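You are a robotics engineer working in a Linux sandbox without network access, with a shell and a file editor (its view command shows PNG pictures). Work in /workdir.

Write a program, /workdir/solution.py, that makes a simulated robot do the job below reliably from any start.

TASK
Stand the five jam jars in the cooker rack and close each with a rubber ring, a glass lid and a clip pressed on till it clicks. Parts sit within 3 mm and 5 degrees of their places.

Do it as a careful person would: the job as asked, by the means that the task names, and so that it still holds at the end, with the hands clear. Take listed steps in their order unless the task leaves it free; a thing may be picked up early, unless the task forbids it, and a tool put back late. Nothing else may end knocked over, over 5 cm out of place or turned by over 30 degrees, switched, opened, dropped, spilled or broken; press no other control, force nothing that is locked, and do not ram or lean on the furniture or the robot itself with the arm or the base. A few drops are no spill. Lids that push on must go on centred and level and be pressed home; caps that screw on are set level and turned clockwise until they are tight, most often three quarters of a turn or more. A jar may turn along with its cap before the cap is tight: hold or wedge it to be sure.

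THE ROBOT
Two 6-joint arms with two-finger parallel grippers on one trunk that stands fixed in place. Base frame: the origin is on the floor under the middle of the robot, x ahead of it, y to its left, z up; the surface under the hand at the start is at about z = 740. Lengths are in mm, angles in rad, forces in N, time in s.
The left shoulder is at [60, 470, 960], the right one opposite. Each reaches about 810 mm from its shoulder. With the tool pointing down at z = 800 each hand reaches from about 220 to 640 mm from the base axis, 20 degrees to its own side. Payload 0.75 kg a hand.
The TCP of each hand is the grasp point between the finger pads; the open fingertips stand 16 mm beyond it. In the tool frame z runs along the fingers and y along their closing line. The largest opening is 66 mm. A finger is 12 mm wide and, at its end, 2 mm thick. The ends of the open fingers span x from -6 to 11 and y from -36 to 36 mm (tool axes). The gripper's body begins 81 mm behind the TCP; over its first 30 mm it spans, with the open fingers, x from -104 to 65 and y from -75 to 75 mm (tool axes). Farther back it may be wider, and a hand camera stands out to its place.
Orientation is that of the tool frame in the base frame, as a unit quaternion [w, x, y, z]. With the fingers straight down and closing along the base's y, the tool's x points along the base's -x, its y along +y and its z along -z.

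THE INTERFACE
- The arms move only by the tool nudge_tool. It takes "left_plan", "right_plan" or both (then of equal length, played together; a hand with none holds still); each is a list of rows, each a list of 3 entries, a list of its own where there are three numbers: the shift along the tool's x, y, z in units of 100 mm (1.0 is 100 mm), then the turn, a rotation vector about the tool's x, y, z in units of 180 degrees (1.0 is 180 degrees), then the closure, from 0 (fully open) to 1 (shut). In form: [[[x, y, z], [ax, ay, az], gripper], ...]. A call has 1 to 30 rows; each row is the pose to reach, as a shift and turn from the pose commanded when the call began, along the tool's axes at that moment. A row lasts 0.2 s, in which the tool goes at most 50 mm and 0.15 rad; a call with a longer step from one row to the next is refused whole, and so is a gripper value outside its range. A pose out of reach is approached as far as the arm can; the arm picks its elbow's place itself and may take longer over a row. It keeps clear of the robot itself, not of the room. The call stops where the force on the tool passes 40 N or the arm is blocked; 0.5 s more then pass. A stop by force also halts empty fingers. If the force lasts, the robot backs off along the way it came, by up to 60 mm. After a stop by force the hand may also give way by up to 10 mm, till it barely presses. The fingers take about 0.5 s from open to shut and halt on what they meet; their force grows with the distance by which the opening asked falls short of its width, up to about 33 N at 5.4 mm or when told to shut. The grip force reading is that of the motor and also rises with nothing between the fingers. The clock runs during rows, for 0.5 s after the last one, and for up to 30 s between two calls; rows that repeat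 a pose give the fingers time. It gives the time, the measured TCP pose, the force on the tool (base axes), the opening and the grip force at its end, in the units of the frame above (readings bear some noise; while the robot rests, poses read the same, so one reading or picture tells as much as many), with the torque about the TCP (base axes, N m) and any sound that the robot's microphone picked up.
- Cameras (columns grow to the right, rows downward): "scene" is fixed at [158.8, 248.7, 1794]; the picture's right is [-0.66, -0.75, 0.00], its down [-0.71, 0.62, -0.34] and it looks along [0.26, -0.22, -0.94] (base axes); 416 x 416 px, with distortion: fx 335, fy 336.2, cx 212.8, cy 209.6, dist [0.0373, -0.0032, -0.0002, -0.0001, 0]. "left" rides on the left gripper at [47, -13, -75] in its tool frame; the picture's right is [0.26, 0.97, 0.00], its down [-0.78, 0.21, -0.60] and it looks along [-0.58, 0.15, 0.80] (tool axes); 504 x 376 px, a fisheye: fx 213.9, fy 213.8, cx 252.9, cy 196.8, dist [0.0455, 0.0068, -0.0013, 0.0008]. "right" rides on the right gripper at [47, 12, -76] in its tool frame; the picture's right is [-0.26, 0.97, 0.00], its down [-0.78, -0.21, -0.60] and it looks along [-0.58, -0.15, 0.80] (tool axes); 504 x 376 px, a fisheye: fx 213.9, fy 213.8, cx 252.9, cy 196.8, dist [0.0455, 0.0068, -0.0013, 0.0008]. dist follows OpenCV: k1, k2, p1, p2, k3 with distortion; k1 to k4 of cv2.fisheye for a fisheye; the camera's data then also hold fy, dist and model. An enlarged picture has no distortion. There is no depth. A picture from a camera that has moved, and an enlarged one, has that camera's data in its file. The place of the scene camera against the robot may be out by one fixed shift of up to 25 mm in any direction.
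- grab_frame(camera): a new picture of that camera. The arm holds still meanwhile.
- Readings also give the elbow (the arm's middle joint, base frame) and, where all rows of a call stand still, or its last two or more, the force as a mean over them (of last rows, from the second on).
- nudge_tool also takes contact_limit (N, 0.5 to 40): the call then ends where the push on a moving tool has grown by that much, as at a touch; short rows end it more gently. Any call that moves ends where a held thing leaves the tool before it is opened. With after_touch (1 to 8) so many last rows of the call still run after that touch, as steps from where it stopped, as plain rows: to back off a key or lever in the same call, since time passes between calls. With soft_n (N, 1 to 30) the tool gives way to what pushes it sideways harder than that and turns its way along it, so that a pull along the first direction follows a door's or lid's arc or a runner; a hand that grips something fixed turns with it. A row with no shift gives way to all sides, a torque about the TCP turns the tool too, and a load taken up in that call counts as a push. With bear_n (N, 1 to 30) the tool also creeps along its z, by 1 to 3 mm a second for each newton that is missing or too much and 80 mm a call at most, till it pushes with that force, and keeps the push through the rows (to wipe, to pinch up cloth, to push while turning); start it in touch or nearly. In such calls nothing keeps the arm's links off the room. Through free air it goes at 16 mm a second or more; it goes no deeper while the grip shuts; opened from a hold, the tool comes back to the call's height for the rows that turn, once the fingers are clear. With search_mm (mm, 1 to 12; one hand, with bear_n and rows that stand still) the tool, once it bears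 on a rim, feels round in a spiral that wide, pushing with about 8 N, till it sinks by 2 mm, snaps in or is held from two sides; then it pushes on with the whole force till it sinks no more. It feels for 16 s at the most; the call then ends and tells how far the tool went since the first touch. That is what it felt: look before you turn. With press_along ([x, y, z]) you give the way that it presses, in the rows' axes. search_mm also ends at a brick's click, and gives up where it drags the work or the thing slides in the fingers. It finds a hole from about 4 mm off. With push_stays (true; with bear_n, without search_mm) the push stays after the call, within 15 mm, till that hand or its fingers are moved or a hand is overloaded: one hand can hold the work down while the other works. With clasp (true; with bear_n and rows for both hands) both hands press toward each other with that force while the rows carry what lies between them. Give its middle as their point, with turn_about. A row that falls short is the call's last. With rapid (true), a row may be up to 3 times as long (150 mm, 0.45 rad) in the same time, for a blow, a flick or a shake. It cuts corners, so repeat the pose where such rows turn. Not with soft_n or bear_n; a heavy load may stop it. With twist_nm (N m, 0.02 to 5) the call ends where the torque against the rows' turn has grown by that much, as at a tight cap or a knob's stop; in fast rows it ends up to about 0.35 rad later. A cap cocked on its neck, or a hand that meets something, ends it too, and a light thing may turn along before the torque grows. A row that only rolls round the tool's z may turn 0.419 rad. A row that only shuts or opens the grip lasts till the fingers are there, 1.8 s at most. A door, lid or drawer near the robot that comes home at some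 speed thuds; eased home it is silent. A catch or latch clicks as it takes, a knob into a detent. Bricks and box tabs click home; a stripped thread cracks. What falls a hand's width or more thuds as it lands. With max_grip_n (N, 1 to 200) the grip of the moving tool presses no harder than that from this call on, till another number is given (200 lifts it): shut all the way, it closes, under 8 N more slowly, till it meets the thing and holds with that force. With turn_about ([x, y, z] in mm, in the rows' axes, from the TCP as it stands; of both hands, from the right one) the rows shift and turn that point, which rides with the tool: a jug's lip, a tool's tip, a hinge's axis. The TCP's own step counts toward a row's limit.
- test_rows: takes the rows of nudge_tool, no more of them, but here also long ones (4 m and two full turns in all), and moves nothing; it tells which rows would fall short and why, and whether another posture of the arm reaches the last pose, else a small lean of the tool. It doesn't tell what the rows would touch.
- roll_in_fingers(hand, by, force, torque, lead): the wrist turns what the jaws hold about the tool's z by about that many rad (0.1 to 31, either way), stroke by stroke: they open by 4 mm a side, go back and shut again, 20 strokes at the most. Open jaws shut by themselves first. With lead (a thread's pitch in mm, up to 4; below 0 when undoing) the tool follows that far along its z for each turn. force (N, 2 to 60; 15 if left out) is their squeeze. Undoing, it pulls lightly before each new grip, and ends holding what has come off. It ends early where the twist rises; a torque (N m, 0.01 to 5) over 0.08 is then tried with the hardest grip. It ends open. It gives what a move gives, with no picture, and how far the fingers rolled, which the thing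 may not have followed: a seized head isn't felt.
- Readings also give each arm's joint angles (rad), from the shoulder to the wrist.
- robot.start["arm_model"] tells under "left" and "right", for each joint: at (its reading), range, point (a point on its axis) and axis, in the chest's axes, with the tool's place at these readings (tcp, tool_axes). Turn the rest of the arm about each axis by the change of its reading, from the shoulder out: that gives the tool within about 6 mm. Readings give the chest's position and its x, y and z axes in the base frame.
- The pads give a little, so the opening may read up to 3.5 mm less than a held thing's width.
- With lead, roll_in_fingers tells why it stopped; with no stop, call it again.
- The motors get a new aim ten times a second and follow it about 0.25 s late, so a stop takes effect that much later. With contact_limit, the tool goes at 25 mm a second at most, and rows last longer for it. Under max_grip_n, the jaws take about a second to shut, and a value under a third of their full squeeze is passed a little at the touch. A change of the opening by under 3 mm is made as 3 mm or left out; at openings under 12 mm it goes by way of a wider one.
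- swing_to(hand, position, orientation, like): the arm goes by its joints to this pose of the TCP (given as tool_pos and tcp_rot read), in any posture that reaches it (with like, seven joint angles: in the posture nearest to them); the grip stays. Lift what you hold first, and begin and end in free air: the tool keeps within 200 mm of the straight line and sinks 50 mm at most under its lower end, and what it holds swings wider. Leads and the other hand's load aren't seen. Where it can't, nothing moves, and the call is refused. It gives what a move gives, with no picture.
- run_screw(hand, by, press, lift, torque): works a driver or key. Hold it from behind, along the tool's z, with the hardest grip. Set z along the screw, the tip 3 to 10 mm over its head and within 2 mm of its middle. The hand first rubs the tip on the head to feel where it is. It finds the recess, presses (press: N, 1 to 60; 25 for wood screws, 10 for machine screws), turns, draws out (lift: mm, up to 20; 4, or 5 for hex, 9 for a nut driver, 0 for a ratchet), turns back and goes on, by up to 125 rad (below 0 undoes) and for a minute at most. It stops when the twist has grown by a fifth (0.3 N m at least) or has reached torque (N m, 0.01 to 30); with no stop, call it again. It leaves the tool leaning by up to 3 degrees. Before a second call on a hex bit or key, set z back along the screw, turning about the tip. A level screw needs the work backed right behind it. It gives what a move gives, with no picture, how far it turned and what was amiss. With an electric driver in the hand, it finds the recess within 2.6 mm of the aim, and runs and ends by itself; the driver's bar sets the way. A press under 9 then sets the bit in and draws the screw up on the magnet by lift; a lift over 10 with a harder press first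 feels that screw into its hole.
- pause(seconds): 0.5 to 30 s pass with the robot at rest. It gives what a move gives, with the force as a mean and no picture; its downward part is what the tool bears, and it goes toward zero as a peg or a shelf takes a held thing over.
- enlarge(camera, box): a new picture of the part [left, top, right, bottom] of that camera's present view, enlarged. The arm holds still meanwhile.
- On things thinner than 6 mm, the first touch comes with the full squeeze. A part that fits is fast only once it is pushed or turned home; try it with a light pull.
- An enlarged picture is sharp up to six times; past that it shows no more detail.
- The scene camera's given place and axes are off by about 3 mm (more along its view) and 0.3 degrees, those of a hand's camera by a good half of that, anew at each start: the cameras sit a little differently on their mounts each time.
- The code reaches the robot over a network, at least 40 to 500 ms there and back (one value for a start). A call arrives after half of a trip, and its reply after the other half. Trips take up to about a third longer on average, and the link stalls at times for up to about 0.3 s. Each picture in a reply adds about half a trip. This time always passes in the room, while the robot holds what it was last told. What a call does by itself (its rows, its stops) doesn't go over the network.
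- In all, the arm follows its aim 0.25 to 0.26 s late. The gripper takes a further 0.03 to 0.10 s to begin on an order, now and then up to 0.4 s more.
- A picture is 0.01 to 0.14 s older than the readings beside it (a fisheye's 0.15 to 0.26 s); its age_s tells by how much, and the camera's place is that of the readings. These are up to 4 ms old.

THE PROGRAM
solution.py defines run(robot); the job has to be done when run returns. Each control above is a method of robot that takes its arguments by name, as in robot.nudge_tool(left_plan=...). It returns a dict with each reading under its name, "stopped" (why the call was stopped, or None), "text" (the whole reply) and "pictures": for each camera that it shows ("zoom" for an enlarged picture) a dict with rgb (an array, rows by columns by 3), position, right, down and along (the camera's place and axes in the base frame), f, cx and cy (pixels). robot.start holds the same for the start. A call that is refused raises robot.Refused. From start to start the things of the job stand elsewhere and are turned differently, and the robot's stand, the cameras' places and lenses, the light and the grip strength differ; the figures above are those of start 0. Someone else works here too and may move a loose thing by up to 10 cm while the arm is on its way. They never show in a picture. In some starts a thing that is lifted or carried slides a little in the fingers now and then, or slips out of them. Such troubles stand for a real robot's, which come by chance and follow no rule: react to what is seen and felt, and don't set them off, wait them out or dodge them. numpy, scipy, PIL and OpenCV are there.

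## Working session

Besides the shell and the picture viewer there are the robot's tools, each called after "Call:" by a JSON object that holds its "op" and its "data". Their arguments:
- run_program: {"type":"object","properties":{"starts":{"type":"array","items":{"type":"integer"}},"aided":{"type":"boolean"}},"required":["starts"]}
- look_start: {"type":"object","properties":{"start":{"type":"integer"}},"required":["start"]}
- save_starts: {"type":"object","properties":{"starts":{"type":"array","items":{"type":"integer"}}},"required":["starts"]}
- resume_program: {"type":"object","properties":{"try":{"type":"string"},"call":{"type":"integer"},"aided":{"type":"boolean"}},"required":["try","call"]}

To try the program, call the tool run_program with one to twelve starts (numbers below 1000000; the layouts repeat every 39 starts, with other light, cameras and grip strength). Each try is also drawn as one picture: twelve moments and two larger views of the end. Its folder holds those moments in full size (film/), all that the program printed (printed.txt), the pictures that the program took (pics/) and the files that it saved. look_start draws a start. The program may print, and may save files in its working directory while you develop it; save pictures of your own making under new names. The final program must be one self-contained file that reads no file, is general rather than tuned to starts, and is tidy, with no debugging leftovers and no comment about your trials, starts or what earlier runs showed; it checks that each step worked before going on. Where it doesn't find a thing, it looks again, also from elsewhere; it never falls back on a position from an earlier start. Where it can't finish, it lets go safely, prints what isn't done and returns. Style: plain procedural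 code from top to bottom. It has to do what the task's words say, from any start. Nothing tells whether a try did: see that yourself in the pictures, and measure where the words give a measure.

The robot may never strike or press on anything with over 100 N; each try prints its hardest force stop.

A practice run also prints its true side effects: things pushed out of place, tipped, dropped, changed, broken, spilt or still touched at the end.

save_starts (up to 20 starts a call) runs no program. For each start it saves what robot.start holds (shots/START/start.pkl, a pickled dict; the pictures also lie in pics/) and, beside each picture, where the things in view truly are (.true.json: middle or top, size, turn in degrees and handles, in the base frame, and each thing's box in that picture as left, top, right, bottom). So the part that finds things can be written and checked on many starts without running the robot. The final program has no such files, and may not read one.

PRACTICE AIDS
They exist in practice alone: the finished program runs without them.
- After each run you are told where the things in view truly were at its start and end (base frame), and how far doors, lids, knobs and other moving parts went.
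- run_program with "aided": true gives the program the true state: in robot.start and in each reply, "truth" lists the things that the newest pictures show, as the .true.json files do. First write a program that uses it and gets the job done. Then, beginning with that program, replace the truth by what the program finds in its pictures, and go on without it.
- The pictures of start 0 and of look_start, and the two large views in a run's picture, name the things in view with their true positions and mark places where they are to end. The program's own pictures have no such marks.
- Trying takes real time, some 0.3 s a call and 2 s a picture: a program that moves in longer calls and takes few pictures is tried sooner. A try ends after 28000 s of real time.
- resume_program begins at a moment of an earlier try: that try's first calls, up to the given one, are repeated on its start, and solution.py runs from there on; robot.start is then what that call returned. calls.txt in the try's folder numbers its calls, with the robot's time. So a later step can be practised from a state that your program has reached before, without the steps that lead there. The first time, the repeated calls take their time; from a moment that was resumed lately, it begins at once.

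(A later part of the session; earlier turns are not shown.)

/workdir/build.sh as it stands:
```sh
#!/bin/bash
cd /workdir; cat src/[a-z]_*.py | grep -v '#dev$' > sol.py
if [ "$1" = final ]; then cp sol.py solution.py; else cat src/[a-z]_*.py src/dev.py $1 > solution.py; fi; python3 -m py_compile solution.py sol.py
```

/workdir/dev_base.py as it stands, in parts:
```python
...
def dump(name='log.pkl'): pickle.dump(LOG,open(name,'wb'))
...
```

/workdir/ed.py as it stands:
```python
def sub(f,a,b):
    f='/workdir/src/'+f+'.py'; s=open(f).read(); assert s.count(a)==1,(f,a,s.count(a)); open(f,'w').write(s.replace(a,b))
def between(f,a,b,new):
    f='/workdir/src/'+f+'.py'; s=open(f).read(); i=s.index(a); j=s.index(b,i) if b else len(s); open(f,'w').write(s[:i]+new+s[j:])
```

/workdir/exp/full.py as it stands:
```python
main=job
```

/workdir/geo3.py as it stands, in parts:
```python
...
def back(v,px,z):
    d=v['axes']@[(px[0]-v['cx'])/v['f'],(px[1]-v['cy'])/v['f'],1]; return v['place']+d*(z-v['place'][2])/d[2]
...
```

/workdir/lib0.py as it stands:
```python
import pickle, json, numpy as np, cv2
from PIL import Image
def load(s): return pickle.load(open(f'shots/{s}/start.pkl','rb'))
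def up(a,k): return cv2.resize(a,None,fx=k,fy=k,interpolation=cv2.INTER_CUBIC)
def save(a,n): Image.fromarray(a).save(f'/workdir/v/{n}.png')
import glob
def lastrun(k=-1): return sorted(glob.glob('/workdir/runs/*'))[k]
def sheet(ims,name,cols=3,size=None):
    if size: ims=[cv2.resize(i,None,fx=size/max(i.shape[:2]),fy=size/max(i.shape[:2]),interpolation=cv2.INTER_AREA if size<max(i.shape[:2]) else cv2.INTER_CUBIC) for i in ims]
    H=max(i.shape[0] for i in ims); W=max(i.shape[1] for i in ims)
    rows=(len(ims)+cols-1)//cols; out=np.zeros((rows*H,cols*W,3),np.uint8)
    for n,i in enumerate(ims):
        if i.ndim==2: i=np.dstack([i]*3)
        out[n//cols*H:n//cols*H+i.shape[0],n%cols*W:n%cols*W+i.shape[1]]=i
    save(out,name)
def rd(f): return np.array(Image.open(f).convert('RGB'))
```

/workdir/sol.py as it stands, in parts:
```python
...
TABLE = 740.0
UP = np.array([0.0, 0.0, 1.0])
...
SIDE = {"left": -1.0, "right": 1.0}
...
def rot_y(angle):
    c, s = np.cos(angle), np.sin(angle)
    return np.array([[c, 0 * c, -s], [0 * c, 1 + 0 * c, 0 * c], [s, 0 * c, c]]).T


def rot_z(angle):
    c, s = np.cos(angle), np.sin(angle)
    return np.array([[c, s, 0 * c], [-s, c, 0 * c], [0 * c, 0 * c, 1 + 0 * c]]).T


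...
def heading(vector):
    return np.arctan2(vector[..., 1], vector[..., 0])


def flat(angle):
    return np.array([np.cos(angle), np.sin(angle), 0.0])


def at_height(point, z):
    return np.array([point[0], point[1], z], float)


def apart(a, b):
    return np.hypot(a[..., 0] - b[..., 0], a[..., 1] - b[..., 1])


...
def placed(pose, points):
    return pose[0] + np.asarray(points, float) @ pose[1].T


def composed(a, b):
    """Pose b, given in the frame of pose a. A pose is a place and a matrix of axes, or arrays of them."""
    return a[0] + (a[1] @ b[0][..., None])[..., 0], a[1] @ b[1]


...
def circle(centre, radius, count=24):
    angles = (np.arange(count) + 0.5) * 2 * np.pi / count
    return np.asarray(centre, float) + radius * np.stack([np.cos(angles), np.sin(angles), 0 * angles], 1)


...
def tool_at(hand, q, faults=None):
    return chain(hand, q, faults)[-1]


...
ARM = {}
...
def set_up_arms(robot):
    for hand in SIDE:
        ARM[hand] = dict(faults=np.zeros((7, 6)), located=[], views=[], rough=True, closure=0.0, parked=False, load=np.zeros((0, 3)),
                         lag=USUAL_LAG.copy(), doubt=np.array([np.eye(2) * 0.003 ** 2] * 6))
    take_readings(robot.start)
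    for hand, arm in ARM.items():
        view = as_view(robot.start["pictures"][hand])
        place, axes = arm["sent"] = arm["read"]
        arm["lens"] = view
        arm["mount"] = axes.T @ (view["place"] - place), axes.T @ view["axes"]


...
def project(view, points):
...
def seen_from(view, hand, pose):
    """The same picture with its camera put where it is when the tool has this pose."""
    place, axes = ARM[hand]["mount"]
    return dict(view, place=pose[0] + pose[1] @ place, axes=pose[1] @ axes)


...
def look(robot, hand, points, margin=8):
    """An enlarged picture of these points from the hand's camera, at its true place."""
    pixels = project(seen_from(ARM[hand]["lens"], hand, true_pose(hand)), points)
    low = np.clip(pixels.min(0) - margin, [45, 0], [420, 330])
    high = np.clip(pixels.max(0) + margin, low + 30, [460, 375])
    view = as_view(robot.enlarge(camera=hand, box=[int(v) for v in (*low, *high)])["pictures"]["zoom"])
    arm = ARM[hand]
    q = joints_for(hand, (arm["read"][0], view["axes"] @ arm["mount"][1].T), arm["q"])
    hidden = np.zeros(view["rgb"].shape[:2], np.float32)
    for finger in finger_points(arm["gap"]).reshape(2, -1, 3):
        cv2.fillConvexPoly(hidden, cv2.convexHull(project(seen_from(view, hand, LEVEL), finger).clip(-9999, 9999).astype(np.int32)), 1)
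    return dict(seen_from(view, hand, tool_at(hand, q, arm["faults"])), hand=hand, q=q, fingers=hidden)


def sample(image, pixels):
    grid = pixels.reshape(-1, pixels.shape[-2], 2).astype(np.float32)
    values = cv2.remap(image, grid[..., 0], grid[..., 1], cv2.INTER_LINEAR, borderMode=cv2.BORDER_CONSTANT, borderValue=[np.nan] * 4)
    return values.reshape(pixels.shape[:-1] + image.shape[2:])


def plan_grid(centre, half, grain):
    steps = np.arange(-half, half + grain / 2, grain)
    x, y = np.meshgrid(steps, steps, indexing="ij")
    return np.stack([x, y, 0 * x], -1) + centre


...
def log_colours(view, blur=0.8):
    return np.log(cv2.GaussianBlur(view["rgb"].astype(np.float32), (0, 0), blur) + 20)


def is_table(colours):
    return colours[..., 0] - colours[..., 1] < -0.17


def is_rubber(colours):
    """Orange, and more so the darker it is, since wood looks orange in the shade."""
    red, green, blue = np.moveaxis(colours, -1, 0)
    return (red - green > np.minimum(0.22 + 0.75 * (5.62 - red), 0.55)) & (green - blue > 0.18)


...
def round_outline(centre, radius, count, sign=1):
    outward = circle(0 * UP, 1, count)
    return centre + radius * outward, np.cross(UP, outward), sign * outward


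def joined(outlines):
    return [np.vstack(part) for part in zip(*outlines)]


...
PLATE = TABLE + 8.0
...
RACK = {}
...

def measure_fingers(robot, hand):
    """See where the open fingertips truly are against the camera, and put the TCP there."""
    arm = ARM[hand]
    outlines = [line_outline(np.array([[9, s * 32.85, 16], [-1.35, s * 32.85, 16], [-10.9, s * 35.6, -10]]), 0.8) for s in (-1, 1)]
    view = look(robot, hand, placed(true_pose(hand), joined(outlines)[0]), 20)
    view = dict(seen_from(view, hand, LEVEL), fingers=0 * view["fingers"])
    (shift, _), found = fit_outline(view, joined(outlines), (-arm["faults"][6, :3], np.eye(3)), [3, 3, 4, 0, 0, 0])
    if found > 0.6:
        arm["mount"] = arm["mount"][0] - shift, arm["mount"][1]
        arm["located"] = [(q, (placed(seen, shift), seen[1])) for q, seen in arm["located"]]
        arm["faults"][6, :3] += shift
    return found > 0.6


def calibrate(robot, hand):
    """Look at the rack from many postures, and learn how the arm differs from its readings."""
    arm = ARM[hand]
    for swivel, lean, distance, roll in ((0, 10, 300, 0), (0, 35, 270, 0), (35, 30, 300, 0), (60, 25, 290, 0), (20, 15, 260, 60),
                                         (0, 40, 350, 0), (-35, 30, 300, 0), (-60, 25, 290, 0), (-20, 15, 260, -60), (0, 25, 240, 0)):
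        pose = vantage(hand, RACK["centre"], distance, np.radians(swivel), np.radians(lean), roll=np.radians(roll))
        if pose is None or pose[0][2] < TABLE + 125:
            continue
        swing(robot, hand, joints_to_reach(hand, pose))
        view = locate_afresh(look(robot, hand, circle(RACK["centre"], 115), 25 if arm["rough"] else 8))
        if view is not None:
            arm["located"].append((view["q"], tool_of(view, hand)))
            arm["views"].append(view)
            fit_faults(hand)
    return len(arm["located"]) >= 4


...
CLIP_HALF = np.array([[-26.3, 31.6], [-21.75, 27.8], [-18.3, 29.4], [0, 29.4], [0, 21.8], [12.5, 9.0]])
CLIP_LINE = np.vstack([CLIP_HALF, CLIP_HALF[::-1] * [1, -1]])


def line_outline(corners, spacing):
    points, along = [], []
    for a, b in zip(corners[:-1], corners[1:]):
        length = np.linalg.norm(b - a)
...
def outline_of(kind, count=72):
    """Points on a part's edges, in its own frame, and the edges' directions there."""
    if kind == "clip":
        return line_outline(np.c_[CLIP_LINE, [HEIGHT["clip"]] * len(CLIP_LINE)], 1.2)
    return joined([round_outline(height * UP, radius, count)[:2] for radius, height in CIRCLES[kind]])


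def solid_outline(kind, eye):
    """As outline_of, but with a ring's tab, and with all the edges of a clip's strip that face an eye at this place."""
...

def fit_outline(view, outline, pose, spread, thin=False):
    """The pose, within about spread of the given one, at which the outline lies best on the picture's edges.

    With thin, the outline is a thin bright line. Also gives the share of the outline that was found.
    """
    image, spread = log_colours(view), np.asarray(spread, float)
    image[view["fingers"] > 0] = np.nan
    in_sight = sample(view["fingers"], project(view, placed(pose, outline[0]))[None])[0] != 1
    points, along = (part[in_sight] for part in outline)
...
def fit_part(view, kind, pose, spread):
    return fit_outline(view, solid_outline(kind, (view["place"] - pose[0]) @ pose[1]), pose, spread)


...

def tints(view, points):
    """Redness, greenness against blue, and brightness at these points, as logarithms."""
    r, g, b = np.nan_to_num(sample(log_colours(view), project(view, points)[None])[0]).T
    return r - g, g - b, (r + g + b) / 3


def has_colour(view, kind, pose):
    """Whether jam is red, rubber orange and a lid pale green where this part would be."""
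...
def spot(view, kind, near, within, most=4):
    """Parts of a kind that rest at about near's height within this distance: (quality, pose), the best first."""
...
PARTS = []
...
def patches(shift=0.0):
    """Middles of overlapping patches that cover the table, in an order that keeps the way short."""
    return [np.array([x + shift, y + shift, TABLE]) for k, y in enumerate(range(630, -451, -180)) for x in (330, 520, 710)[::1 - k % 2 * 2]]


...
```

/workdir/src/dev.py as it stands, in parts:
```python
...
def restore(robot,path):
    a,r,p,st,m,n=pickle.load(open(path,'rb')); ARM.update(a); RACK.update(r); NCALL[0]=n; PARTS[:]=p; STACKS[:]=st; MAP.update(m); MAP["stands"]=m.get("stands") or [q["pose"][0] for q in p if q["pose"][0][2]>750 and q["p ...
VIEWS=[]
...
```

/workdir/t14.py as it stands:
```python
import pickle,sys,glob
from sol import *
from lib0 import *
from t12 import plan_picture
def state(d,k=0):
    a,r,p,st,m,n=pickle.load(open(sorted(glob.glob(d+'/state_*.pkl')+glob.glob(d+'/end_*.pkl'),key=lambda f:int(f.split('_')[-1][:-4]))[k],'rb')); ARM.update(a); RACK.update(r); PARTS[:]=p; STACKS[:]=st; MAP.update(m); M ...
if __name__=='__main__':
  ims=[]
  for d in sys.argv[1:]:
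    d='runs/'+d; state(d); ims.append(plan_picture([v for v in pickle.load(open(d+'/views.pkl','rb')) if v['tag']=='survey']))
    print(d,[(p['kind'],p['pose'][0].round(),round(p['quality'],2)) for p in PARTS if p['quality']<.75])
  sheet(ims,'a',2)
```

```bash
cd /workdir && grep -E "missing|calibrated|sight" runs/033*/out.txt | awk '/sight/{printf "%s:%s ",$4,$5;next}{print ""; printf "%s ",substr($0,6,58)}' | grep -v calibrated; cat > t49.py <<'E'
from t14 import *
out={}
for d in sorted(glob.glob('runs/02[6-9]_start*')+glob.glob('runs/033*')):
    state(d,0); V=pickle.load(open(d+'/views.pkl','rb')); cal=[v for v in V if v['tag']=='' and v['rack']]
    for h in SIDE:
        P=[];T=[]
        for v in cal:
            if v['hand']!=h or ARM[h]['located']==[]: continue
            k=[s for q,s in ARM[h]['located'] if np.allclose(q,v['q'])]
            if not k: continue
            v=seen_from(v,h,k[0]); c=log_colours(v)
            p=sample(c,project(v,np.vstack([circle(RACK['centre'],r,60) for r in (45,60,75,90,108)]))[None])[0]; P.append(p)
            T.append(sample(c,project(v,np.vstack([circle(at_height(RACK['centre'],TABLE),r,60) for r in (125,135)]))[None])[0])
        P=np.vstack(P);T=np.vstack(T); ok=(P.max(1)<5.58)&(P.min(1)>4.7)
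        tint=lambda x:np.nanmedian(x-x[:,1:2],0)[::2]
        out[d[5:]+h[0]]=(tint(P[ok]),tint(T),np.nanmedian(T),np.nanmedian(P),ok.mean())
pickle.dump(out,open('casts.pkl','wb'))
np.set_printoptions(precision=2)
A=np.array([np.r_[o[0],o[1],o[2:]] for o in out.values()])
print('plate r-g b-g, table r-g b-g, tl, pl, share'); print(A.mean(0),A.std(0),A.min(0),A.max(0),sep='\n'); print('diff',(A[:,2:4]-A[:,:2]).mean(0),(A[:,2:4]-A[:,:2]).std(0),(A[:,2:4]-A[:,:2]).min(0),(A[:,2:4]-A[:,:2]).max(0))
for k,a in zip(out,A):
    if k.startswith('033'): print(k,a)
E
OMP_NUM_THREADS=1 timeout 550 python3 t49.py
```

```text
033_start118/out.txt:[135] missing [0, 0, 3, 0] {'centre': 0.22:[2.4 0.85:[-0.1 1.04:[-0.7 1.02:[-0.4 0.89:[-0.2 0.88:[-1. 0.9:[-0.8 0.96:[-0.2 
033_start119/out.txt:[138] missing [0, 0, 0, 0] {'centre': 0.83:[0.5 0.84:[0.1 1.02:[ 1.01:[ 0.8:[-1.1 0.71:[ 0.91:[-0.5 0.91:[-0.6 
033_start158/out.txt:[138] missing [0, 0, 0, 0] {'centre': 0.8:[0.4 0.77:[0.2 1.01:[ 1.02:[ 0.7:[-0.2 0.72:[-0.8 0.89:[0.1 0.9:[0.4 
033_start173/out.txt:[132] missing [0, 0, 0, 0] {'centre': 0.79:[ 0.95:[ 1.02:[-0. 1.03:[-0.3 0.91:[-0.2 0.9:[0.8 0.93:[ 0.94:[ 
033_start86/out.txt:[135] missing [0, 0, 4, 0] {'centre':  0.83:[0.4 0.84:[0.3 1.04:[-0.1 1.01:[ 0.92:[ 0.83:[-0.8 0.0:[ 
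033_start91/out.txt:[138] missing [1, 0, 1, 1] {'centre':  0.73:[ 0.91:[ 1.04:[ 1.02:[-0. 0.83:[ 0.79:[ 0.93:[-0.2 0.95:[0.2 
plate r-g b-g, table r-g b-g, tl, pl, share
[-0.   -0.02 -0.27 -0.02  4.58  5.24  0.64]
[0.04 0.03 0.04 0.04 0.09 0.07 0.06]
[-0.11 -0.16 -0.37 -0.16  4.24  4.92  0.48]
[ 0.17  0.06 -0.11  0.08  4.84  5.38  0.75]
diff [-0.27 -0.  ] [0.01 0.01] [-0.29 -0.03] [-0.25  0.03]
033_start118l [-0.04  0.02 -0.33  0.04  4.55  5.15  0.62]
033_start118r [-0.08  0.06 -0.37  0.08  4.6   5.23  0.57]
033_start119l [-0.02 -0.03 -0.28 -0.05  4.63  5.32  0.68]
033_start119r [ 0.   -0.04 -0.26 -0.05  4.84  5.38  0.56]
033_start158l [-0.02 -0.   -0.28 -0.01  4.69  5.37  0.57]
033_start158r [-0.01 -0.01 -0.26 -0.01  4.81  5.33  0.64]
033_start173l [-0.03  0.06 -0.31  0.08  4.58  5.21  0.62]
033_start173r [-0.03  0.03 -0.31  0.04  4.66  5.3   0.57]
033_start86l [ 0.05 -0.04 -0.22 -0.06  4.24  4.92  0.64]
033_start86r [ 0.14 -0.11 -0.14 -0.1   4.6   5.24  0.48]
033_start91l [ 0.17 -0.16 -0.11 -0.16  4.45  5.16  0.5 ]
033_start91r [-0.01 -0.   -0.28 -0.01  4.61  5.26  0.71]
```

```bash
cd /workdir && python3 - <<'E'
from ed import *
sub('a_core','''closure=0.0, parked=False, load=np.zeros((0, 3)),
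                         lag=''','''closure=0.0, parked=False, load=np.zeros((0, 3)),
                         balance=np.ones(3), lag=''')
sub('a_core','''    return dict(seen_from(view, hand, tool_at(hand, q, arm["faults"])), hand=hand, q=q, fingers=hidden)''',
'''    balanced = np.uint8(np.minimum(view["rgb"] * arm["balance"], 255))
    return dict(seen_from(view, hand, tool_at(hand, q, arm["faults"])), rgb=balanced, hand=hand, q=q, fingers=hidden)''')
sub('b_rack','''def calibrate(robot, hand):''','''def white_balance(views):
    """The gains for red, green and blue that make the rack's plate grey."""
    points = np.vstack([circle(RACK["centre"], radius, 60) for radius in (45, 60, 75, 90, 108)])
    colours = np.vstack([sample(np.float32(view["rgb"]), project(view, points)[None])[0] for view in views])
    colours = colours[(colours.max(1) < 245) & (colours.min(1) > 60)]
    cast = np.median(colours / colours.mean(1, keepdims=True), 0)
    return cast.max() / cast


def calibrate(robot, hand):''')
sub('f_job','''        measure_fingers(robot, hand)
''','''        ARM[hand]["balance"] = white_balance(ARM[hand]["views"])
        measure_fingers(robot, hand)
''')
sub('dev','''ARM.update(a); RACK.update(r); NCALL''','''ARM.update(a); [x.setdefault('balance',np.ones(3)) for x in ARM.values()]; RACK.update(r); NCALL''')
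E
./build.sh exp/full.py; cat >> t14.py <<'E'
def balanced_views(d):
    V=pickle.load(open(d+'/views.pkl','rb'))
    for h in SIDE:
        if 'balance' in ARM[h]: continue
        cal=[seen_from(v,h,s) for v in V if v['hand']==h and v['tag']=='' for q,s in ARM[h]['located'] if np.allclose(q,v['q'])]
        g=white_balance(cal)
        for v in V:
            if v['hand']==h: v['rgb']=np.uint8(np.minimum(v['rgb']*g,255))
    return V
E
cat > t50.py <<'E'
from t14 import *
import sol
# colour features of lid and jar candidates in the survey, true or false by the run's final list
rows=[]
for d in sorted(glob.glob('runs/029_start*')+glob.glob('runs/033*')):
    state(d,0); V=[v for v in balanced_views(d) if v['tag']=='survey'][:21]; cs=patches()
    known=list(PARTS); hc=sol.has_colour; sol.has_colour=lambda *a:True
    for v in V:
        ray=v['axes'][:,2]; c=v['place']+ray*(TABLE-v['place'][2])/ray[2]; c=min(cs,key=lambda x:apart(x,c)); v['centre']=c
        for kind in ('lid','jar'):
            for q,pose in spot(v,kind,c,170,6):
                if q<.6 or apart(pose[0],RACK['centre'])<128: continue
                near=min(known,key=lambda p:apart(p['pose'][0],pose[0])); lab=near['kind'] if apart(near['pose'][0],pose[0])<30 else 'none'
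                if kind=='lid':
                    red,green,light=tints(v,placed(pose,np.vstack([circle(10*UP,r) for r in (8,16,23)]))); around=tints(v,placed(pose,circle(5*UP,37)))[2]
                    f=[np.median(red),np.median(green),np.median(light),np.median(light)-np.percentile(around,30)]
                else:
                    red,green,light=tints(v,placed(pose,np.vstack([circle(49*UP,r) for r in (10,15,20)]))); f=[np.percentile(red,70),np.median(green),np.median(light),np.mean((red>.3)&(green<.15))]
                rows.append((d[5:],v['call'],kind,lab,q,pose[0],f,hc(v,kind,pose)))
    sol.has_colour=hc
pickle.dump(rows,open('cand.pkl','wb'))
E
OMP_NUM_THREADS=1 timeout 570 python3 t50.py; python3 - <<'E'
import pickle,numpy as np
np.set_printoptions(precision=2,suppress=True,linewidth=200)
R=pickle.load(open('/workdir/cand.pkl','rb'))
for kind in('lid','jar'):
  for lab in('lid','jar','ring','clip','none'):
    X=[r for r in R if r[2]==kind and r[3]==lab]
    if X: print(kind,lab,len(X),'pass',sum(r[7] for r in X),'min',np.min([r[6] for r in X],0),'med',np.median([r[6] for r in X],0),'max',np.max([r[6] for r in X],0))
for r in R:
    if (r[2]==r[3])!=r[7]: print(r[:4],round(r[4],2),r[5].round(),np.array(r[6]),r[7])
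E
```

```text
lid lid 50 pass 50 min [-0.17  0.01  4.99  0.41] med [-0.11  0.07  5.34  0.59] max [-0.03  0.11  5.6   5.22]
lid jar 128 pass 0 min [-0.27 -0.17  3.34 -0.92] med [ 0.58 -0.    4.28 -0.14] max [1.41 0.11 5.57 5.04]
lid ring 168 pass 2 min [-0.    0.05  3.37 -0.84] med [0.1  0.23 5.43 0.6 ] max [0.41 0.4  5.58 5.56]
lid clip 50 pass 2 min [-0.3  -0.03  4.45 -0.24] med [-0.27  0.    4.78  0.06] max [-0.22  0.02  5.03  0.75]
lid none 371 pass 8 min [-0.28 -0.2   3.14 -1.33] med [0.03 0.07 4.97 0.04] max [1.31 0.3  5.59 4.77]
jar lid 4 pass 0 min [-0.1   0.05  5.25  0.  ] med [-0.07  0.06  5.33  0.  ] max [-0.06  0.07  5.38  0.  ]
jar jar 103 pass 102 min [ 0.1  -0.16  3.93  0.19] med [ 1.08 -0.03  4.7   0.85] max [1.44 0.03 5.52 1.  ]
jar ring 91 pass 0 min [ 0.01 -0.02  3.84  0.  ] med [0.41 0.28 5.35 0.  ] max [0.62 0.4  5.56 0.  ]
jar clip 2 pass 0 min [0.07 0.13 3.74 0.  ] med [0.09 0.14 3.74 0.  ] max [0.1  0.14 3.74 0.  ]
jar none 377 pass 28 min [-0.29 -0.03  3.29  0.  ] med [0.05 0.07 4.89 0.  ] max [1.35 0.44 5.6  0.97]
('029_start39', 97, 'jar', 'none') 0.78 [586. 204. 740.] [0.43 0.01 3.81 0.39] True
('029_start39', 97, 'jar', 'none') 0.74 [614. 352. 740.] [0.47 0.01 3.87 0.39] True
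('029_start40', 91, 'jar', 'none') 0.68 [432. 305. 740.] [0.5  0.02 4.15 0.4 ] True
('029_start40', 91, 'jar', 'none') 0.67 [506. 407. 740.] [0.83 0.02 4.13 0.78] True
('029_start40', 123, 'lid', 'ring') 0.8 [ 594. -334.  740.] [-0.    0.16  5.56  0.51] True
('029_start40', 132, 'lid', 'ring') 0.77 [ 595. -325.  740.] [-0.    0.17  5.55  0.99] True
('029_start41', 91, 'jar', 'none') 0.63 [417. 492. 740.] [0.48 0.02 3.96 0.49] True
('029_start42', 82, 'jar', 'jar') 0.84 [609. 323. 740.] [0.1  0.03 3.93 0.19] False
('029_start42', 82, 'jar', 'none') 0.65 [601. 442. 740.] [0.54 0.   4.07 0.39] True
('029_start42', 94, 'jar', 'none') 0.6 [717. 408. 740.] [0.61 0.01 4.   0.44] True
('029_start43', 114, 'jar', 'none') 0.73 [352. 101. 740.] [0.57 0.12 3.9  0.35] True
('029_start44', 85, 'jar', 'none') 0.66 [500. 323. 740.] [0.44 0.07 3.73 0.4 ] True
('029_start44', 91, 'jar', 'none') 0.81 [641. 194. 740.] [0.6  0.01 3.86 0.58] True
('029_start47', 94, 'jar', 'none') 0.78 [642. 229. 740.] [0.32 0.02 4.11 0.32] True
('029_start47', 94, 'jar', 'none') 0.62 [622. 316. 740.] [0.45 0.02 4.14 0.36] True
('029_start47', 100, 'lid', 'none') 0.89 [847. -84. 740.] [-0.    0.09  4.69  0.39] True
('029_start50', 94, 'jar', 'none') 0.65 [519. 402. 740.] [0.8  0.02 4.06 0.75] True
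('029_start50', 94, 'jar', 'none') 0.6 [428. 413. 740.] [0.67 0.02 4.11 0.72] True
('029_start50', 97, 'jar', 'none') 0.7 [570. 221. 740.] [0.32 0.01 4.1  0.32] True
('029_start53', 97, 'jar', 'none') 0.75 [640. 233. 740.] [0.7  0.02 4.04 0.56] True
('029_start56', 88, 'jar', 'none') 0.72 [374. 196. 740.] [0.28 0.03 4.04 0.31] True
('029_start57', 88, 'jar', 'none') 0.62 [591. 473. 740.] [ 0.35 -0.03  4.18  0.32] True
('029_start58', 94, 'jar', 'none') 0.63 [428. 296. 740.] [0.5  0.02 4.06 0.38] True
('033_start118', 91, 'jar', 'none') 0.69 [434. 308. 740.] [ 0.5  -0.03  4.05  0.43] True
('033_start118', 91, 'jar', 'none') 0.65 [512. 407. 740.] [ 0.78 -0.03  3.94  0.78] True
('033_start118', 126, 'lid', 'none') 0.95 [ 419. -298.  740.] [-0.11  0.07  5.42  0.61] True
('033_start118', 126, 'lid', 'none') 0.9 [ 370. -220.  740.] [-0.1   0.07  5.45  0.65] True
('033_start119', 91, 'jar', 'none') 0.61 [414. 495. 740.] [0.38 0.03 4.03 0.39] True
('033_start86', 88, 'lid', 'clip') 0.61 [531. 409. 740.] [-0.25  0.02  4.64  0.44] True
('033_start86', 91, 'lid', 'clip') 0.6 [531. 408. 740.] [-0.25  0.02  4.72  0.42] True
('033_start86', 94, 'jar', 'none') 0.71 [650. 222. 740.] [0.54 0.05 3.8  0.54] True
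('033_start86', 94, 'jar', 'none') 0.64 [622. 311. 740.] [0.45 0.05 3.86 0.4 ] True
('033_start86', 97, 'jar', 'none') 0.62 [739. 294. 740.] [0.5  0.04 3.88 0.39] True
('033_start86', 126, 'lid', 'none') 0.96 [ 478. -232.  740.] [-0.09  0.04  5.48  0.57] True
('033_start86', 126, 'lid', 'none') 0.91 [ 376. -276.  740.] [-0.12  0.06  5.4   0.57] True
('033_start86', 126, 'lid', 'none') 0.91 [ 465. -354.  740.] [-0.1   0.05  5.43  0.54] True
('033_start86', 129, 'lid', 'none') 0.95 [ 374. -414.  740.] [-0.12  0.06  5.44  0.58] True
('033_start86', 129, 'lid', 'none') 0.94 [ 465. -356.  740.] [-0.1   0.05  5.51  1.51] True
('033_start91', 85, 'jar', 'none') 0.84 [706. 313. 740.] [1.24 0.   4.81 0.81] True
('033_start91', 97, 'jar', 'none') 0.72 [653. 320. 740.] [0.63 0.04 4.29 0.36] True
('033_start91', 100, 'jar', 'none') 0.83 [705. 312. 740.] [ 1.35 -0.    4.64  0.97] True
```

```bash
cd /workdir && python3 - <<'E'
from ed import *
between('c_parts','def has_colour(view, kind, pose):','def tab_turned','''def has_colour(view, kind, pose):
    """Whether jam is red, rubber orange and a lid pale green where this part would be; glare makes any of them white."""
    if kind == "jar":
        red, green, light = tints(view, placed(pose, np.vstack([circle(49 * UP, r) for r in (10, 15, 20)])))
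        jam = (red > 0.3) & (green < 0.15)
        return jam.mean() > 0.15 and np.mean(jam | (light > 4.9)) > 0.7
    if kind == "ring":
        return is_rubber(sample(log_colours(view), project(view, placed(pose, circle(2 * UP, 24.6)))[None])).mean() > 0.6
    if kind == "lid":
        red, green, light = np.median(tints(view, placed(pose, np.vstack([circle(10 * UP, r) for r in (8, 16, 23)]))), 1)
        if pose[0][2] > PLATE + 30:
            return red < 0.1
        around = np.percentile(tints(view, placed(pose, circle(5 * UP, 37)))[2], 30)
        return -0.21 < red < -0.03 + 0.3 * max(light - 5.45, 0) and green < 0.14 and light > around + 0.3
    return True


''')
E
./build.sh exp/full.py; cat > t51.py <<'E'
from t14 import *
R=pickle.load(open('cand.pkl','rb')); cur=None; n=0
for d in sorted(glob.glob('runs/02[79]_start*')+glob.glob('runs/033*')):
    state(d,0); V={v['call']:v for v in balanced_views(d)}
    for r in R:
        if r[0]==d[5:]:
            ok=has_colour(V[r[1]],r[2],(r[5],np.eye(3)))
            if ok!=(r[2]==r[3]) and not (ok and r[4]>.88 and r[2]=='lid' and '033' in d): print(r[:4],round(r[4],2),r[5].round(),ok)
    for v in V.values():
        for what,kind,pose,q,e in v.get('notes',[]):
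            if what=='sight' and kind in('jar','lid') and q>.6:
                n+=1
                if not has_colour(v,kind,pose):
                    red,green,light=tints(v,placed(pose,np.vstack([circle(49*UP,r) for r in (10,15,20)]))); jam=(red>.3)&(green<.15)
                    print('SIGHT',d,v['call'],kind,round(q,2),pose[0],jam.mean(),np.mean(jam|(light>4.9)))
print(n)
E
OMP_NUM_THREADS=1 timeout 570 python3 t51.py
```

```text
('029_start39', 88, 'jar', 'jar') 0.72 [657. 355. 740.] False
('029_start39', 97, 'jar', 'jar') 0.85 [656. 355. 740.] False
('029_start40', 91, 'jar', 'none') 0.67 [506. 407. 740.] True
('029_start40', 123, 'lid', 'ring') 0.79 [ 591. -243.  740.] True
('029_start42', 82, 'jar', 'jar') 0.84 [609. 323. 740.] False
SIGHT runs/029_start43 317 jar 0.77 [353.   0. 745.] 0.0 0.8472222222222222
SIGHT runs/029_start43 362 jar 0.78 [353.   1. 745.] 0.0 0.8472222222222222
SIGHT runs/029_start43 386 jar 0.78 [352.   0. 746.] 0.0 0.8194444444444444
SIGHT runs/029_start43 410 jar 0.78 [353.   0. 745.] 0.0 0.8611111111111112
SIGHT runs/029_start43 434 jar 0.77 [354.   1. 746.] 0.0 0.6666666666666666
SIGHT runs/029_start43 458 jar 0.77 [352.   1. 746.] 0.0 0.8611111111111112
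SIGHT runs/029_start43 486 jar 0.76 [353.  -1. 746.] 0.0 0.8055555555555556
SIGHT runs/029_start43 510 jar 0.76 [351.  -0. 746.] 0.0 0.9166666666666666
SIGHT runs/029_start43 534 jar 0.77 [352.   0. 746.] 0.0 0.8194444444444444
('029_start50', 94, 'jar', 'none') 0.65 [519. 402. 740.] True
('029_start50', 94, 'jar', 'none') 0.6 [428. 413. 740.] True
('029_start57', 117, 'lid', 'ring') 0.72 [ 601. -185.  740.] True
('029_start57', 126, 'lid', 'ring') 0.83 [ 612. -357.  740.] True
('029_start57', 129, 'lid', 'ring') 0.93 [ 534. -312.  740.] True
('029_start57', 129, 'lid', 'ring') 0.64 [ 532. -223.  740.] True
('029_start58', 97, 'jar', 'jar') 0.9 [590. 149. 740.] False
('033_start118', 91, 'jar', 'none') 0.65 [512. 407. 740.] True
('033_start118', 123, 'lid', 'none') 0.61 [ 705. -171.  740.] True
('033_start119', 117, 'lid', 'ring') 0.62 [ 575. -200.  740.] True
('033_start91', 85, 'jar', 'none') 0.84 [706. 313. 740.] True
('033_start91', 97, 'lid', 'none') 0.66 [691. 210. 740.] True
('033_start91', 100, 'jar', 'none') 0.83 [705. 312. 740.] True
526
```

```bash
cd /workdir && cat > t52.py <<'E'
from t14 import *
ims=[]
for d,c,kind,p in (('029_start39',88,'jar',(657,355)),('029_start39',97,'jar',(656,355)),('029_start42',82,'jar',(609,323)),('029_start58',97,'jar',(590,149)),('029_start57',129,'lid',(534,-312)),('029_start57',126,'lid',(612,-357)),('029_start40',123,'lid',(591,-243)),('033_start91',97,'lid',(691,210))):
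    state('runs/'+d,0); v=[v for v in balanced_views('runs/'+d) if v['call']==c][0]; pose=np.array([*p,740.]),np.eye(3)
    im=v['rgb'].copy(); px=project(v,placed(pose,outline_of(kind)[0][::4]))
    for q in px: cv2.circle(im,tuple(np.int32(q.round())),0,(0,0,255),-1)
    m=px.mean(0); ims.append(cv2.getRectSubPix(im,(130,130),tuple(m)))
    if kind=='lid': print(np.median(tints(v, placed(pose, np.vstack([circle(10 * UP, r) for r in (8, 16, 23)]))), 1).round(2).tolist(), is_table(sample(log_colours(v),project(v,placed(pose,circle(5*UP,37)))[None])).mean())
sheet(ims,'a',4,300)
E
OMP_NUM_THREADS=1 timeout 570 python3 t52.py
```

```text
[0.0, 0.09000000357627869, 5.559999942779541] 0.0
[0.0, 0.14000000059604645, 5.570000171661377] 0.375
[-0.0, 0.12999999523162842, 5.570000171661377] 0.3333333333333333
[0.009999999776482582, 0.019999999552965164, 5.570000171661377] 0.5416666666666666
```

View /workdir/v/a.png

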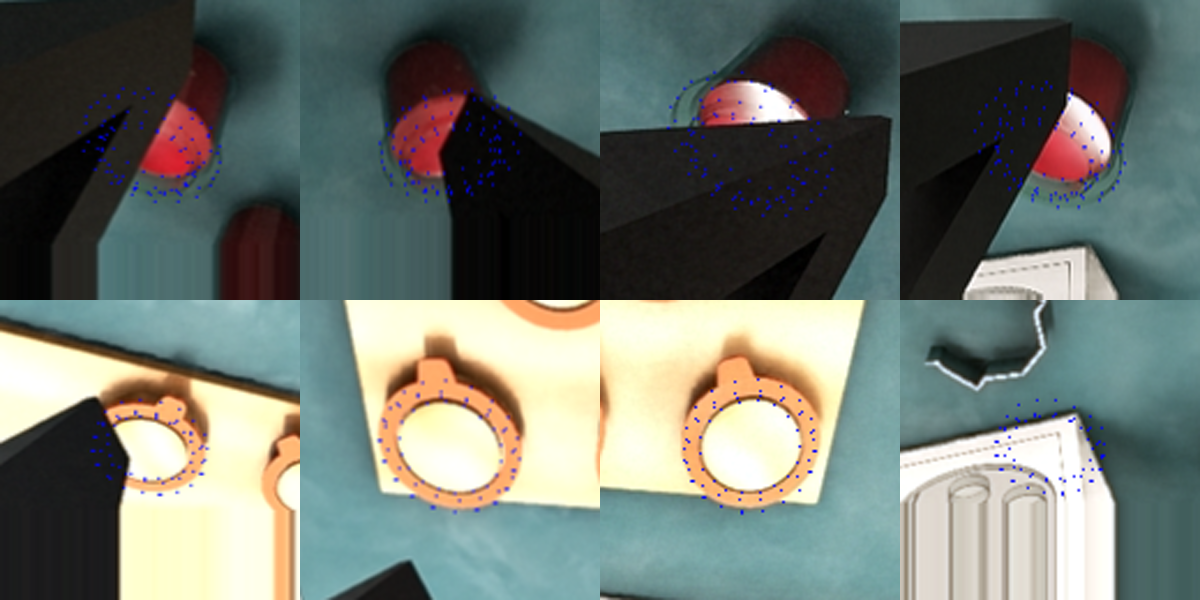

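```bash
cd /workdir && python3 - <<'E'
from ed import *
between('c_parts','def tints(view, points):','def tab_turned','''def colours_at(view, points):
    """The colours at those of the points that are in sight; black if none is."""
    colours = sample(np.where(view["fingers"][..., None] > 0, np.nan, log_colours(view)), project(view, points)[None])[0]
    in_sight = np.isfinite(colours[:, 0])
    return colours[in_sight] if in_sight.any() else np.zeros((1, 3))


def has_colour(view, kind, pose):
    """Whether jam is red, rubber orange and a lid pale green where this part would be; glare turns them white."""
    if kind == "jar":
        colours = colours_at(view, placed(pose, np.vstack([circle(49 * UP, r) for r in (10, 15, 20)])))
        return is_jam(colours).mean() > 0.15 and np.mean(is_jam(colours) | (colours.mean(1) > 4.9)) > 0.8
    if kind == "ring":
        return is_rubber(colours_at(view, placed(pose, circle(2 * UP, 24.6)))).mean() > 0.6
    if kind == "lid":
        red, green, blue = np.median(colours_at(view, placed(pose, np.vstack([circle(10 * UP, r) for r in (8, 16, 23)]))), 0)
        if pose[0][2] > PLATE + 30:
            return red - green < 0.1
        around = colours_at(view, placed(pose, circle(5 * UP, 37)))
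        glaring = red > 5.5 and is_table(around).mean() > 0.7
        return glaring or (-0.21 < red - green < -0.03 and green - blue < 0.15 and green > np.percentile(around[:, 1], 30) + 0.25)
    return True


''')
sub('a_core','''def is_rubber(colours):''','''def is_jam(colours):
    return (colours[..., 0] - colours[..., 1] > 0.3) & (colours[..., 1] - colours[..., 2] < 0.15)


def is_rubber(colours):''')
E
./build.sh exp/full.py; python3 - <<'E'
s=open('/workdir/t51.py').read()
a=s.index("                    red,green,light"); b=s.index("print(n)")
s=s[:a]+"                    c=colours_at(v,placed(pose,np.vstack([circle(49*UP,r) for r in (10,15,20)])))\n                    if is_jam(c).any() or kind=='lid': print('SIGHT',d,v['call'],kind,round(q,2),pose[0],is_jam(c).mean(),np.mean(is_jam(c)|(c.mean(1)>4.9)))\n"+s[b:]
open('/workdir/t51.py','w').write(s)
E
OMP_NUM_THREADS=1 timeout 570 python3 t51.py
```

```text
('029_start42', 85, 'lid', 'none') 0.62 [473. 618. 740.] True
('029_start43', 91, 'jar', 'none') 0.95 [497. 319. 740.] True
('029_start44', 85, 'lid', 'jar') 0.83 [395. 331. 740.] True
('029_start44', 85, 'jar', 'none') 0.66 [500. 323. 740.] True
('029_start50', 88, 'lid', 'jar') 0.85 [581. 413. 740.] True
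('029_start50', 129, 'lid', 'none') 0.7 [ 528. -371.  740.] True
('029_start57', 94, 'lid', 'jar') 0.82 [358. 215. 740.] True
('029_start57', 100, 'lid', 'jar') 0.74 [607. 196. 740.] True
('033_start158', 94, 'lid', 'jar') 0.86 [436. 291. 740.] True
('033_start158', 100, 'lid', 'jar') 0.75 [575. 278. 740.] True
('033_start86', 114, 'lid', 'none') 0.62 [ 764. -207.  740.] True
('033_start91', 85, 'lid', 'jar') 0.78 [629. 397. 740.] True
('033_start91', 85, 'jar', 'none') 0.84 [706. 313. 740.] True
('033_start91', 100, 'jar', 'none') 0.83 [705. 312. 740.] True
526
```

```bash
cd /workdir && python3 - <<'E'
from ed import *
sub('c_parts','''in sight; black if none is."""''','''in sight; black if most are hidden."""''')
sub('c_parts','''if in_sight.any() else''','''if in_sight.mean() > 0.4 else''')
sub('c_parts','''glaring = red > 5.5 and''','''glaring = min(red, green, blue) > 5.45 and''')
E
./build.sh exp/full.py; OMP_NUM_THREADS=1 timeout 570 python3 t51.py
```

```text
('029_start42', 82, 'jar', 'jar') 0.84 [609. 323. 740.] False
('029_start44', 85, 'lid', 'jar') 0.83 [395. 331. 740.] True
('033_start86', 114, 'lid', 'none') 0.62 [ 764. -207.  740.] True
('033_start91', 85, 'jar', 'none') 0.84 [706. 313. 740.] True
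('033_start91', 100, 'jar', 'none') 0.83 [705. 312. 740.] True
526
```

```bash
cd /workdir && python3 - <<'E'
from ed import *
sub('c_parts','''        red, green, blue = np.median(colours_at(view, placed(pose, np.vstack([circle(10 * UP, r) for r in (8, 16, 23)]))), 0)
''','''        colours = colours_at(view, placed(pose, np.vstack([circle(10 * UP, r) for r in (8, 16, 23)])))
        red, green, blue = np.median(colours, 0)
''')
sub('c_parts','''glaring = min(red, green, blue) > 5.45 and''','''glaring = np.percentile(colours, 10) > 5.4 and''')
E
./build.sh exp/full.py; OMP_NUM_THREADS=1 python3 - <<'E'
from t14 import *
V={v['call']:v for v in pickle.load(open('runs/029_start43/views.pkl','rb'))}
sheet([V[c]['rgb'] for c in (355,379,477,1007,1022,1082)],'a',3,420)
E
```

```text
(no output)
```

View /workdir/v/a.png

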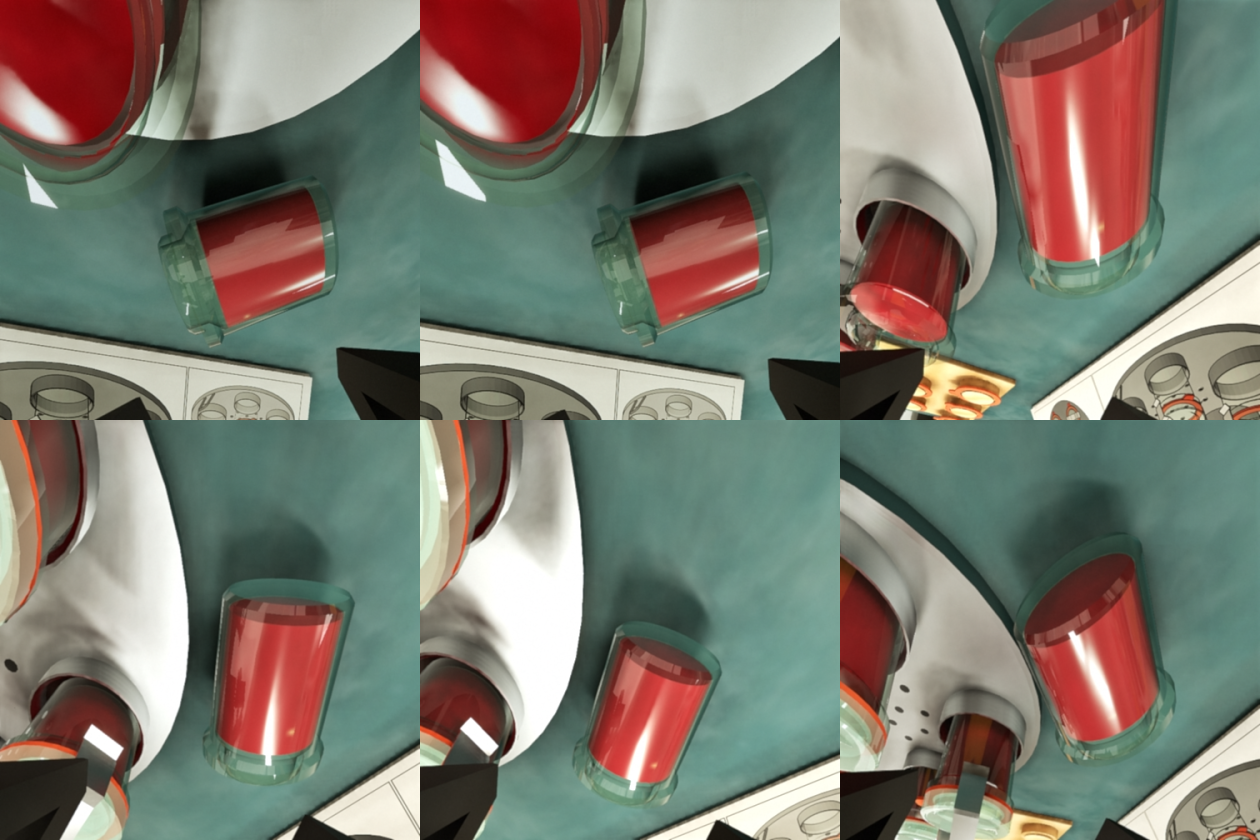

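```bash
cd /workdir && python3 - <<'E'
from ed import *
sub('c_parts','''CLIP_LINE = np.vstack([CLIP_HALF, CLIP_HALF[::-1] * [1, -1]])
''','''CLIP_LINE = np.vstack([CLIP_HALF, CLIP_HALF[::-1] * [1, -1]])
# How a dropped part may come to rest over a point of the table: a jar on its side, a clip on its legs or on its back.
UPSETS = {"jar": [(np.array([-33.0, 0, 25]), rot_y(1.515))],
          "clip": [(np.array([7, 0, 26.3]), rot_y(-np.pi / 2)), (np.array([-7, 0, 12.9]), rot_y(np.pi / 2))]}
MIDDLE = {"jar": 33 * UP, "ring": UP, "lid": 5 * UP, "clip": np.array([-7.0, 0, 7])}
''')
sub('c_parts','''def fit_outline(view, outline''','''def cylinder_outline(radius, low, high, eye):
    """The edges that an eye beside it sees of a cylinder about the z axis."""
    edges = []
    for height, whole in ((low, eye[2] < low), (high, eye[2] > high)):
        points, along, outward = round_outline(height * UP, radius, 48)
        shown = whole | (((eye - points) * outward).sum(1) > 0)
        edges.append((points[shown], along[shown]))
    for side in (-1, 1):
        foot = radius * flat(heading(eye) + side * np.arccos(min(1, radius / apart(eye, 0 * UP))))
        edges.append(line_outline(foot + np.outer([low, high], UP), 2.0))
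    return joined(edges)


def is_upset(kind, pose):
    return kind in UPSETS and abs(pose[1][2, 2]) < 0.5


def fit_outline(view, outline''')
sub('c_parts','''    return fit_outline(view, solid_outline(kind, (view["place"] - pose[0]) @ pose[1]), pose, spread)
''','''    eye = (view["place"] - pose[0]) @ pose[1]
    if kind == "jar" and is_upset(kind, pose):
        cylinders = (22.2, 4, 49), (25, 0, 54.5), (28, 54.5, 60), (19, 60, 66)
        return fit_outline(view, joined([cylinder_outline(*cylinder, eye) for cylinder in cylinders]), pose, spread)
    return fit_outline(view, solid_outline(kind, eye), pose, spread)


def fit_upset(view, kind, place):
    """The pose and quality of the best fit of a part that has fallen over about here."""
    starts = [composed((at_height(place, TABLE), rot_z(yaw)), upset) for upset in UPSETS[kind] for yaw in np.radians(np.arange(0, 360, 20))]
    fits = sorted((fit_part(view, kind, start, [0, 12, 12, 0.2, 0, 0]) for start in starts), key=lambda fit: -fit[1])
    return max((fit_part(view, kind, pose, [2, 3, 3, 0.05, 0.03, 0]) for pose, _ in fits[:4]), key=lambda fit: fit[1])
''')
E
./build.sh exp/full.py; cat > t53.py <<'E'
from t14 import *
import time
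def draw(v,kind,pose,txt):
    im=v['rgb'].copy(); eye=(v['place']-pose[0])@pose[1]
    o=joined([cylinder_outline(*c,eye) for c in ((22.2, 4, 49), (25, 0, 54.5), (28, 54.5, 60), (19, 60, 66))]) if kind=='jar' and is_upset(kind,pose) else solid_outline(kind,eye)
    px=project(v,placed(pose,o[0])); m=px.mean(0); r=int(abs(px-m).max()*1.3)+5
    im=cv2.resize(cv2.getRectSubPix(im,(2*r+1,2*r+1),tuple(m)),(320,320),interpolation=cv2.INTER_CUBIC)
    for q in (px[::2]-m+r+.5)*320/(2*r+1): cv2.circle(im,tuple(np.int32(q.round())),1,(0,0,255),-1)
    return cv2.putText(im,txt,(5,20),0,.6,(255,255,0),2)
if __name__=='__main__':
  ims=[]
  for d,kind,p,calls in (('029_start43','jar',(549,16),(220,355,379,477,1007,1022,1082,262)),('029_start42','clip',None,(927,933,936,939))):
    state('runs/'+d,0); V={v['call']:v for v in balanced_views('runs/'+d)}
    for c in calls:
        v=V[c]; t=time.time()
        if p is None:
            g=plan_grid(np.array([770,500,765.]),100,1); m=(sample(log_colours(v),project(v,g)).mean(2)>5.2); p=np.median(g[m],0)[:2]; print(p)
        pose,q=fit_upset(v,kind,np.array([*p,740.]))
        up=spot(v,kind,np.array([*p,740.]),30,1)
        print(c,round(q,2),placed(pose,MIDDLE[kind]).round(1),pose[1][:,2].round(2),pose[1][2,0].round(2),round(time.time()-t,1),[round(q,2) for q,_ in up]); ims.append(draw(v,kind,pose,'%d %.2f'%(c,q)))
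  sheet(ims,'a',4)
E
OMP_NUM_THREADS=1 timeout 570 python3 t53.py
```

```text
220 0.83 [546.  20. 766.] [-1. -0.  0.] -1.0 2.1 [0.81]
355 0.54 [560.  25. 768.] [-1. -0.  0.] -1.0 2.2 []
379 0.56 [560.  27. 767.] [-1. -0.  0.] -1.0 2.1 []
477 0.56 [550.  10. 764.] [ 1. -1.  0.] -1.0 2.6 []
1007 0.63 [552.  10. 763.] [ 1. -1.  0.] -1.0 2.3 []
1022 0.67 [550.  11. 765.] [ 1. -1.  0.] -1.0 2.2 [0.51]
1082 0.58 [550.  15. 766.] [ 0. -1.  0.] -1.0 2.3 []
262 0.83 [546.  12. 767.] [ 0. -1.  0.] -1.0 2.0 [0.81]
[745. 436.]
927 0.97 [745. 429. 760.] [-0.  1. -0.] -1.0 3.2 []
933 0.94 [744. 429. 761.] [-0.  1. -0.] -1.0 3.5 []
936 0.97 [745. 429. 760.] [ 0. -1. -0.] -1.0 3.5 []
939 0.91 [746. 429. 760.] [ 0. -1.  0.] -1.0 3.6 []
```

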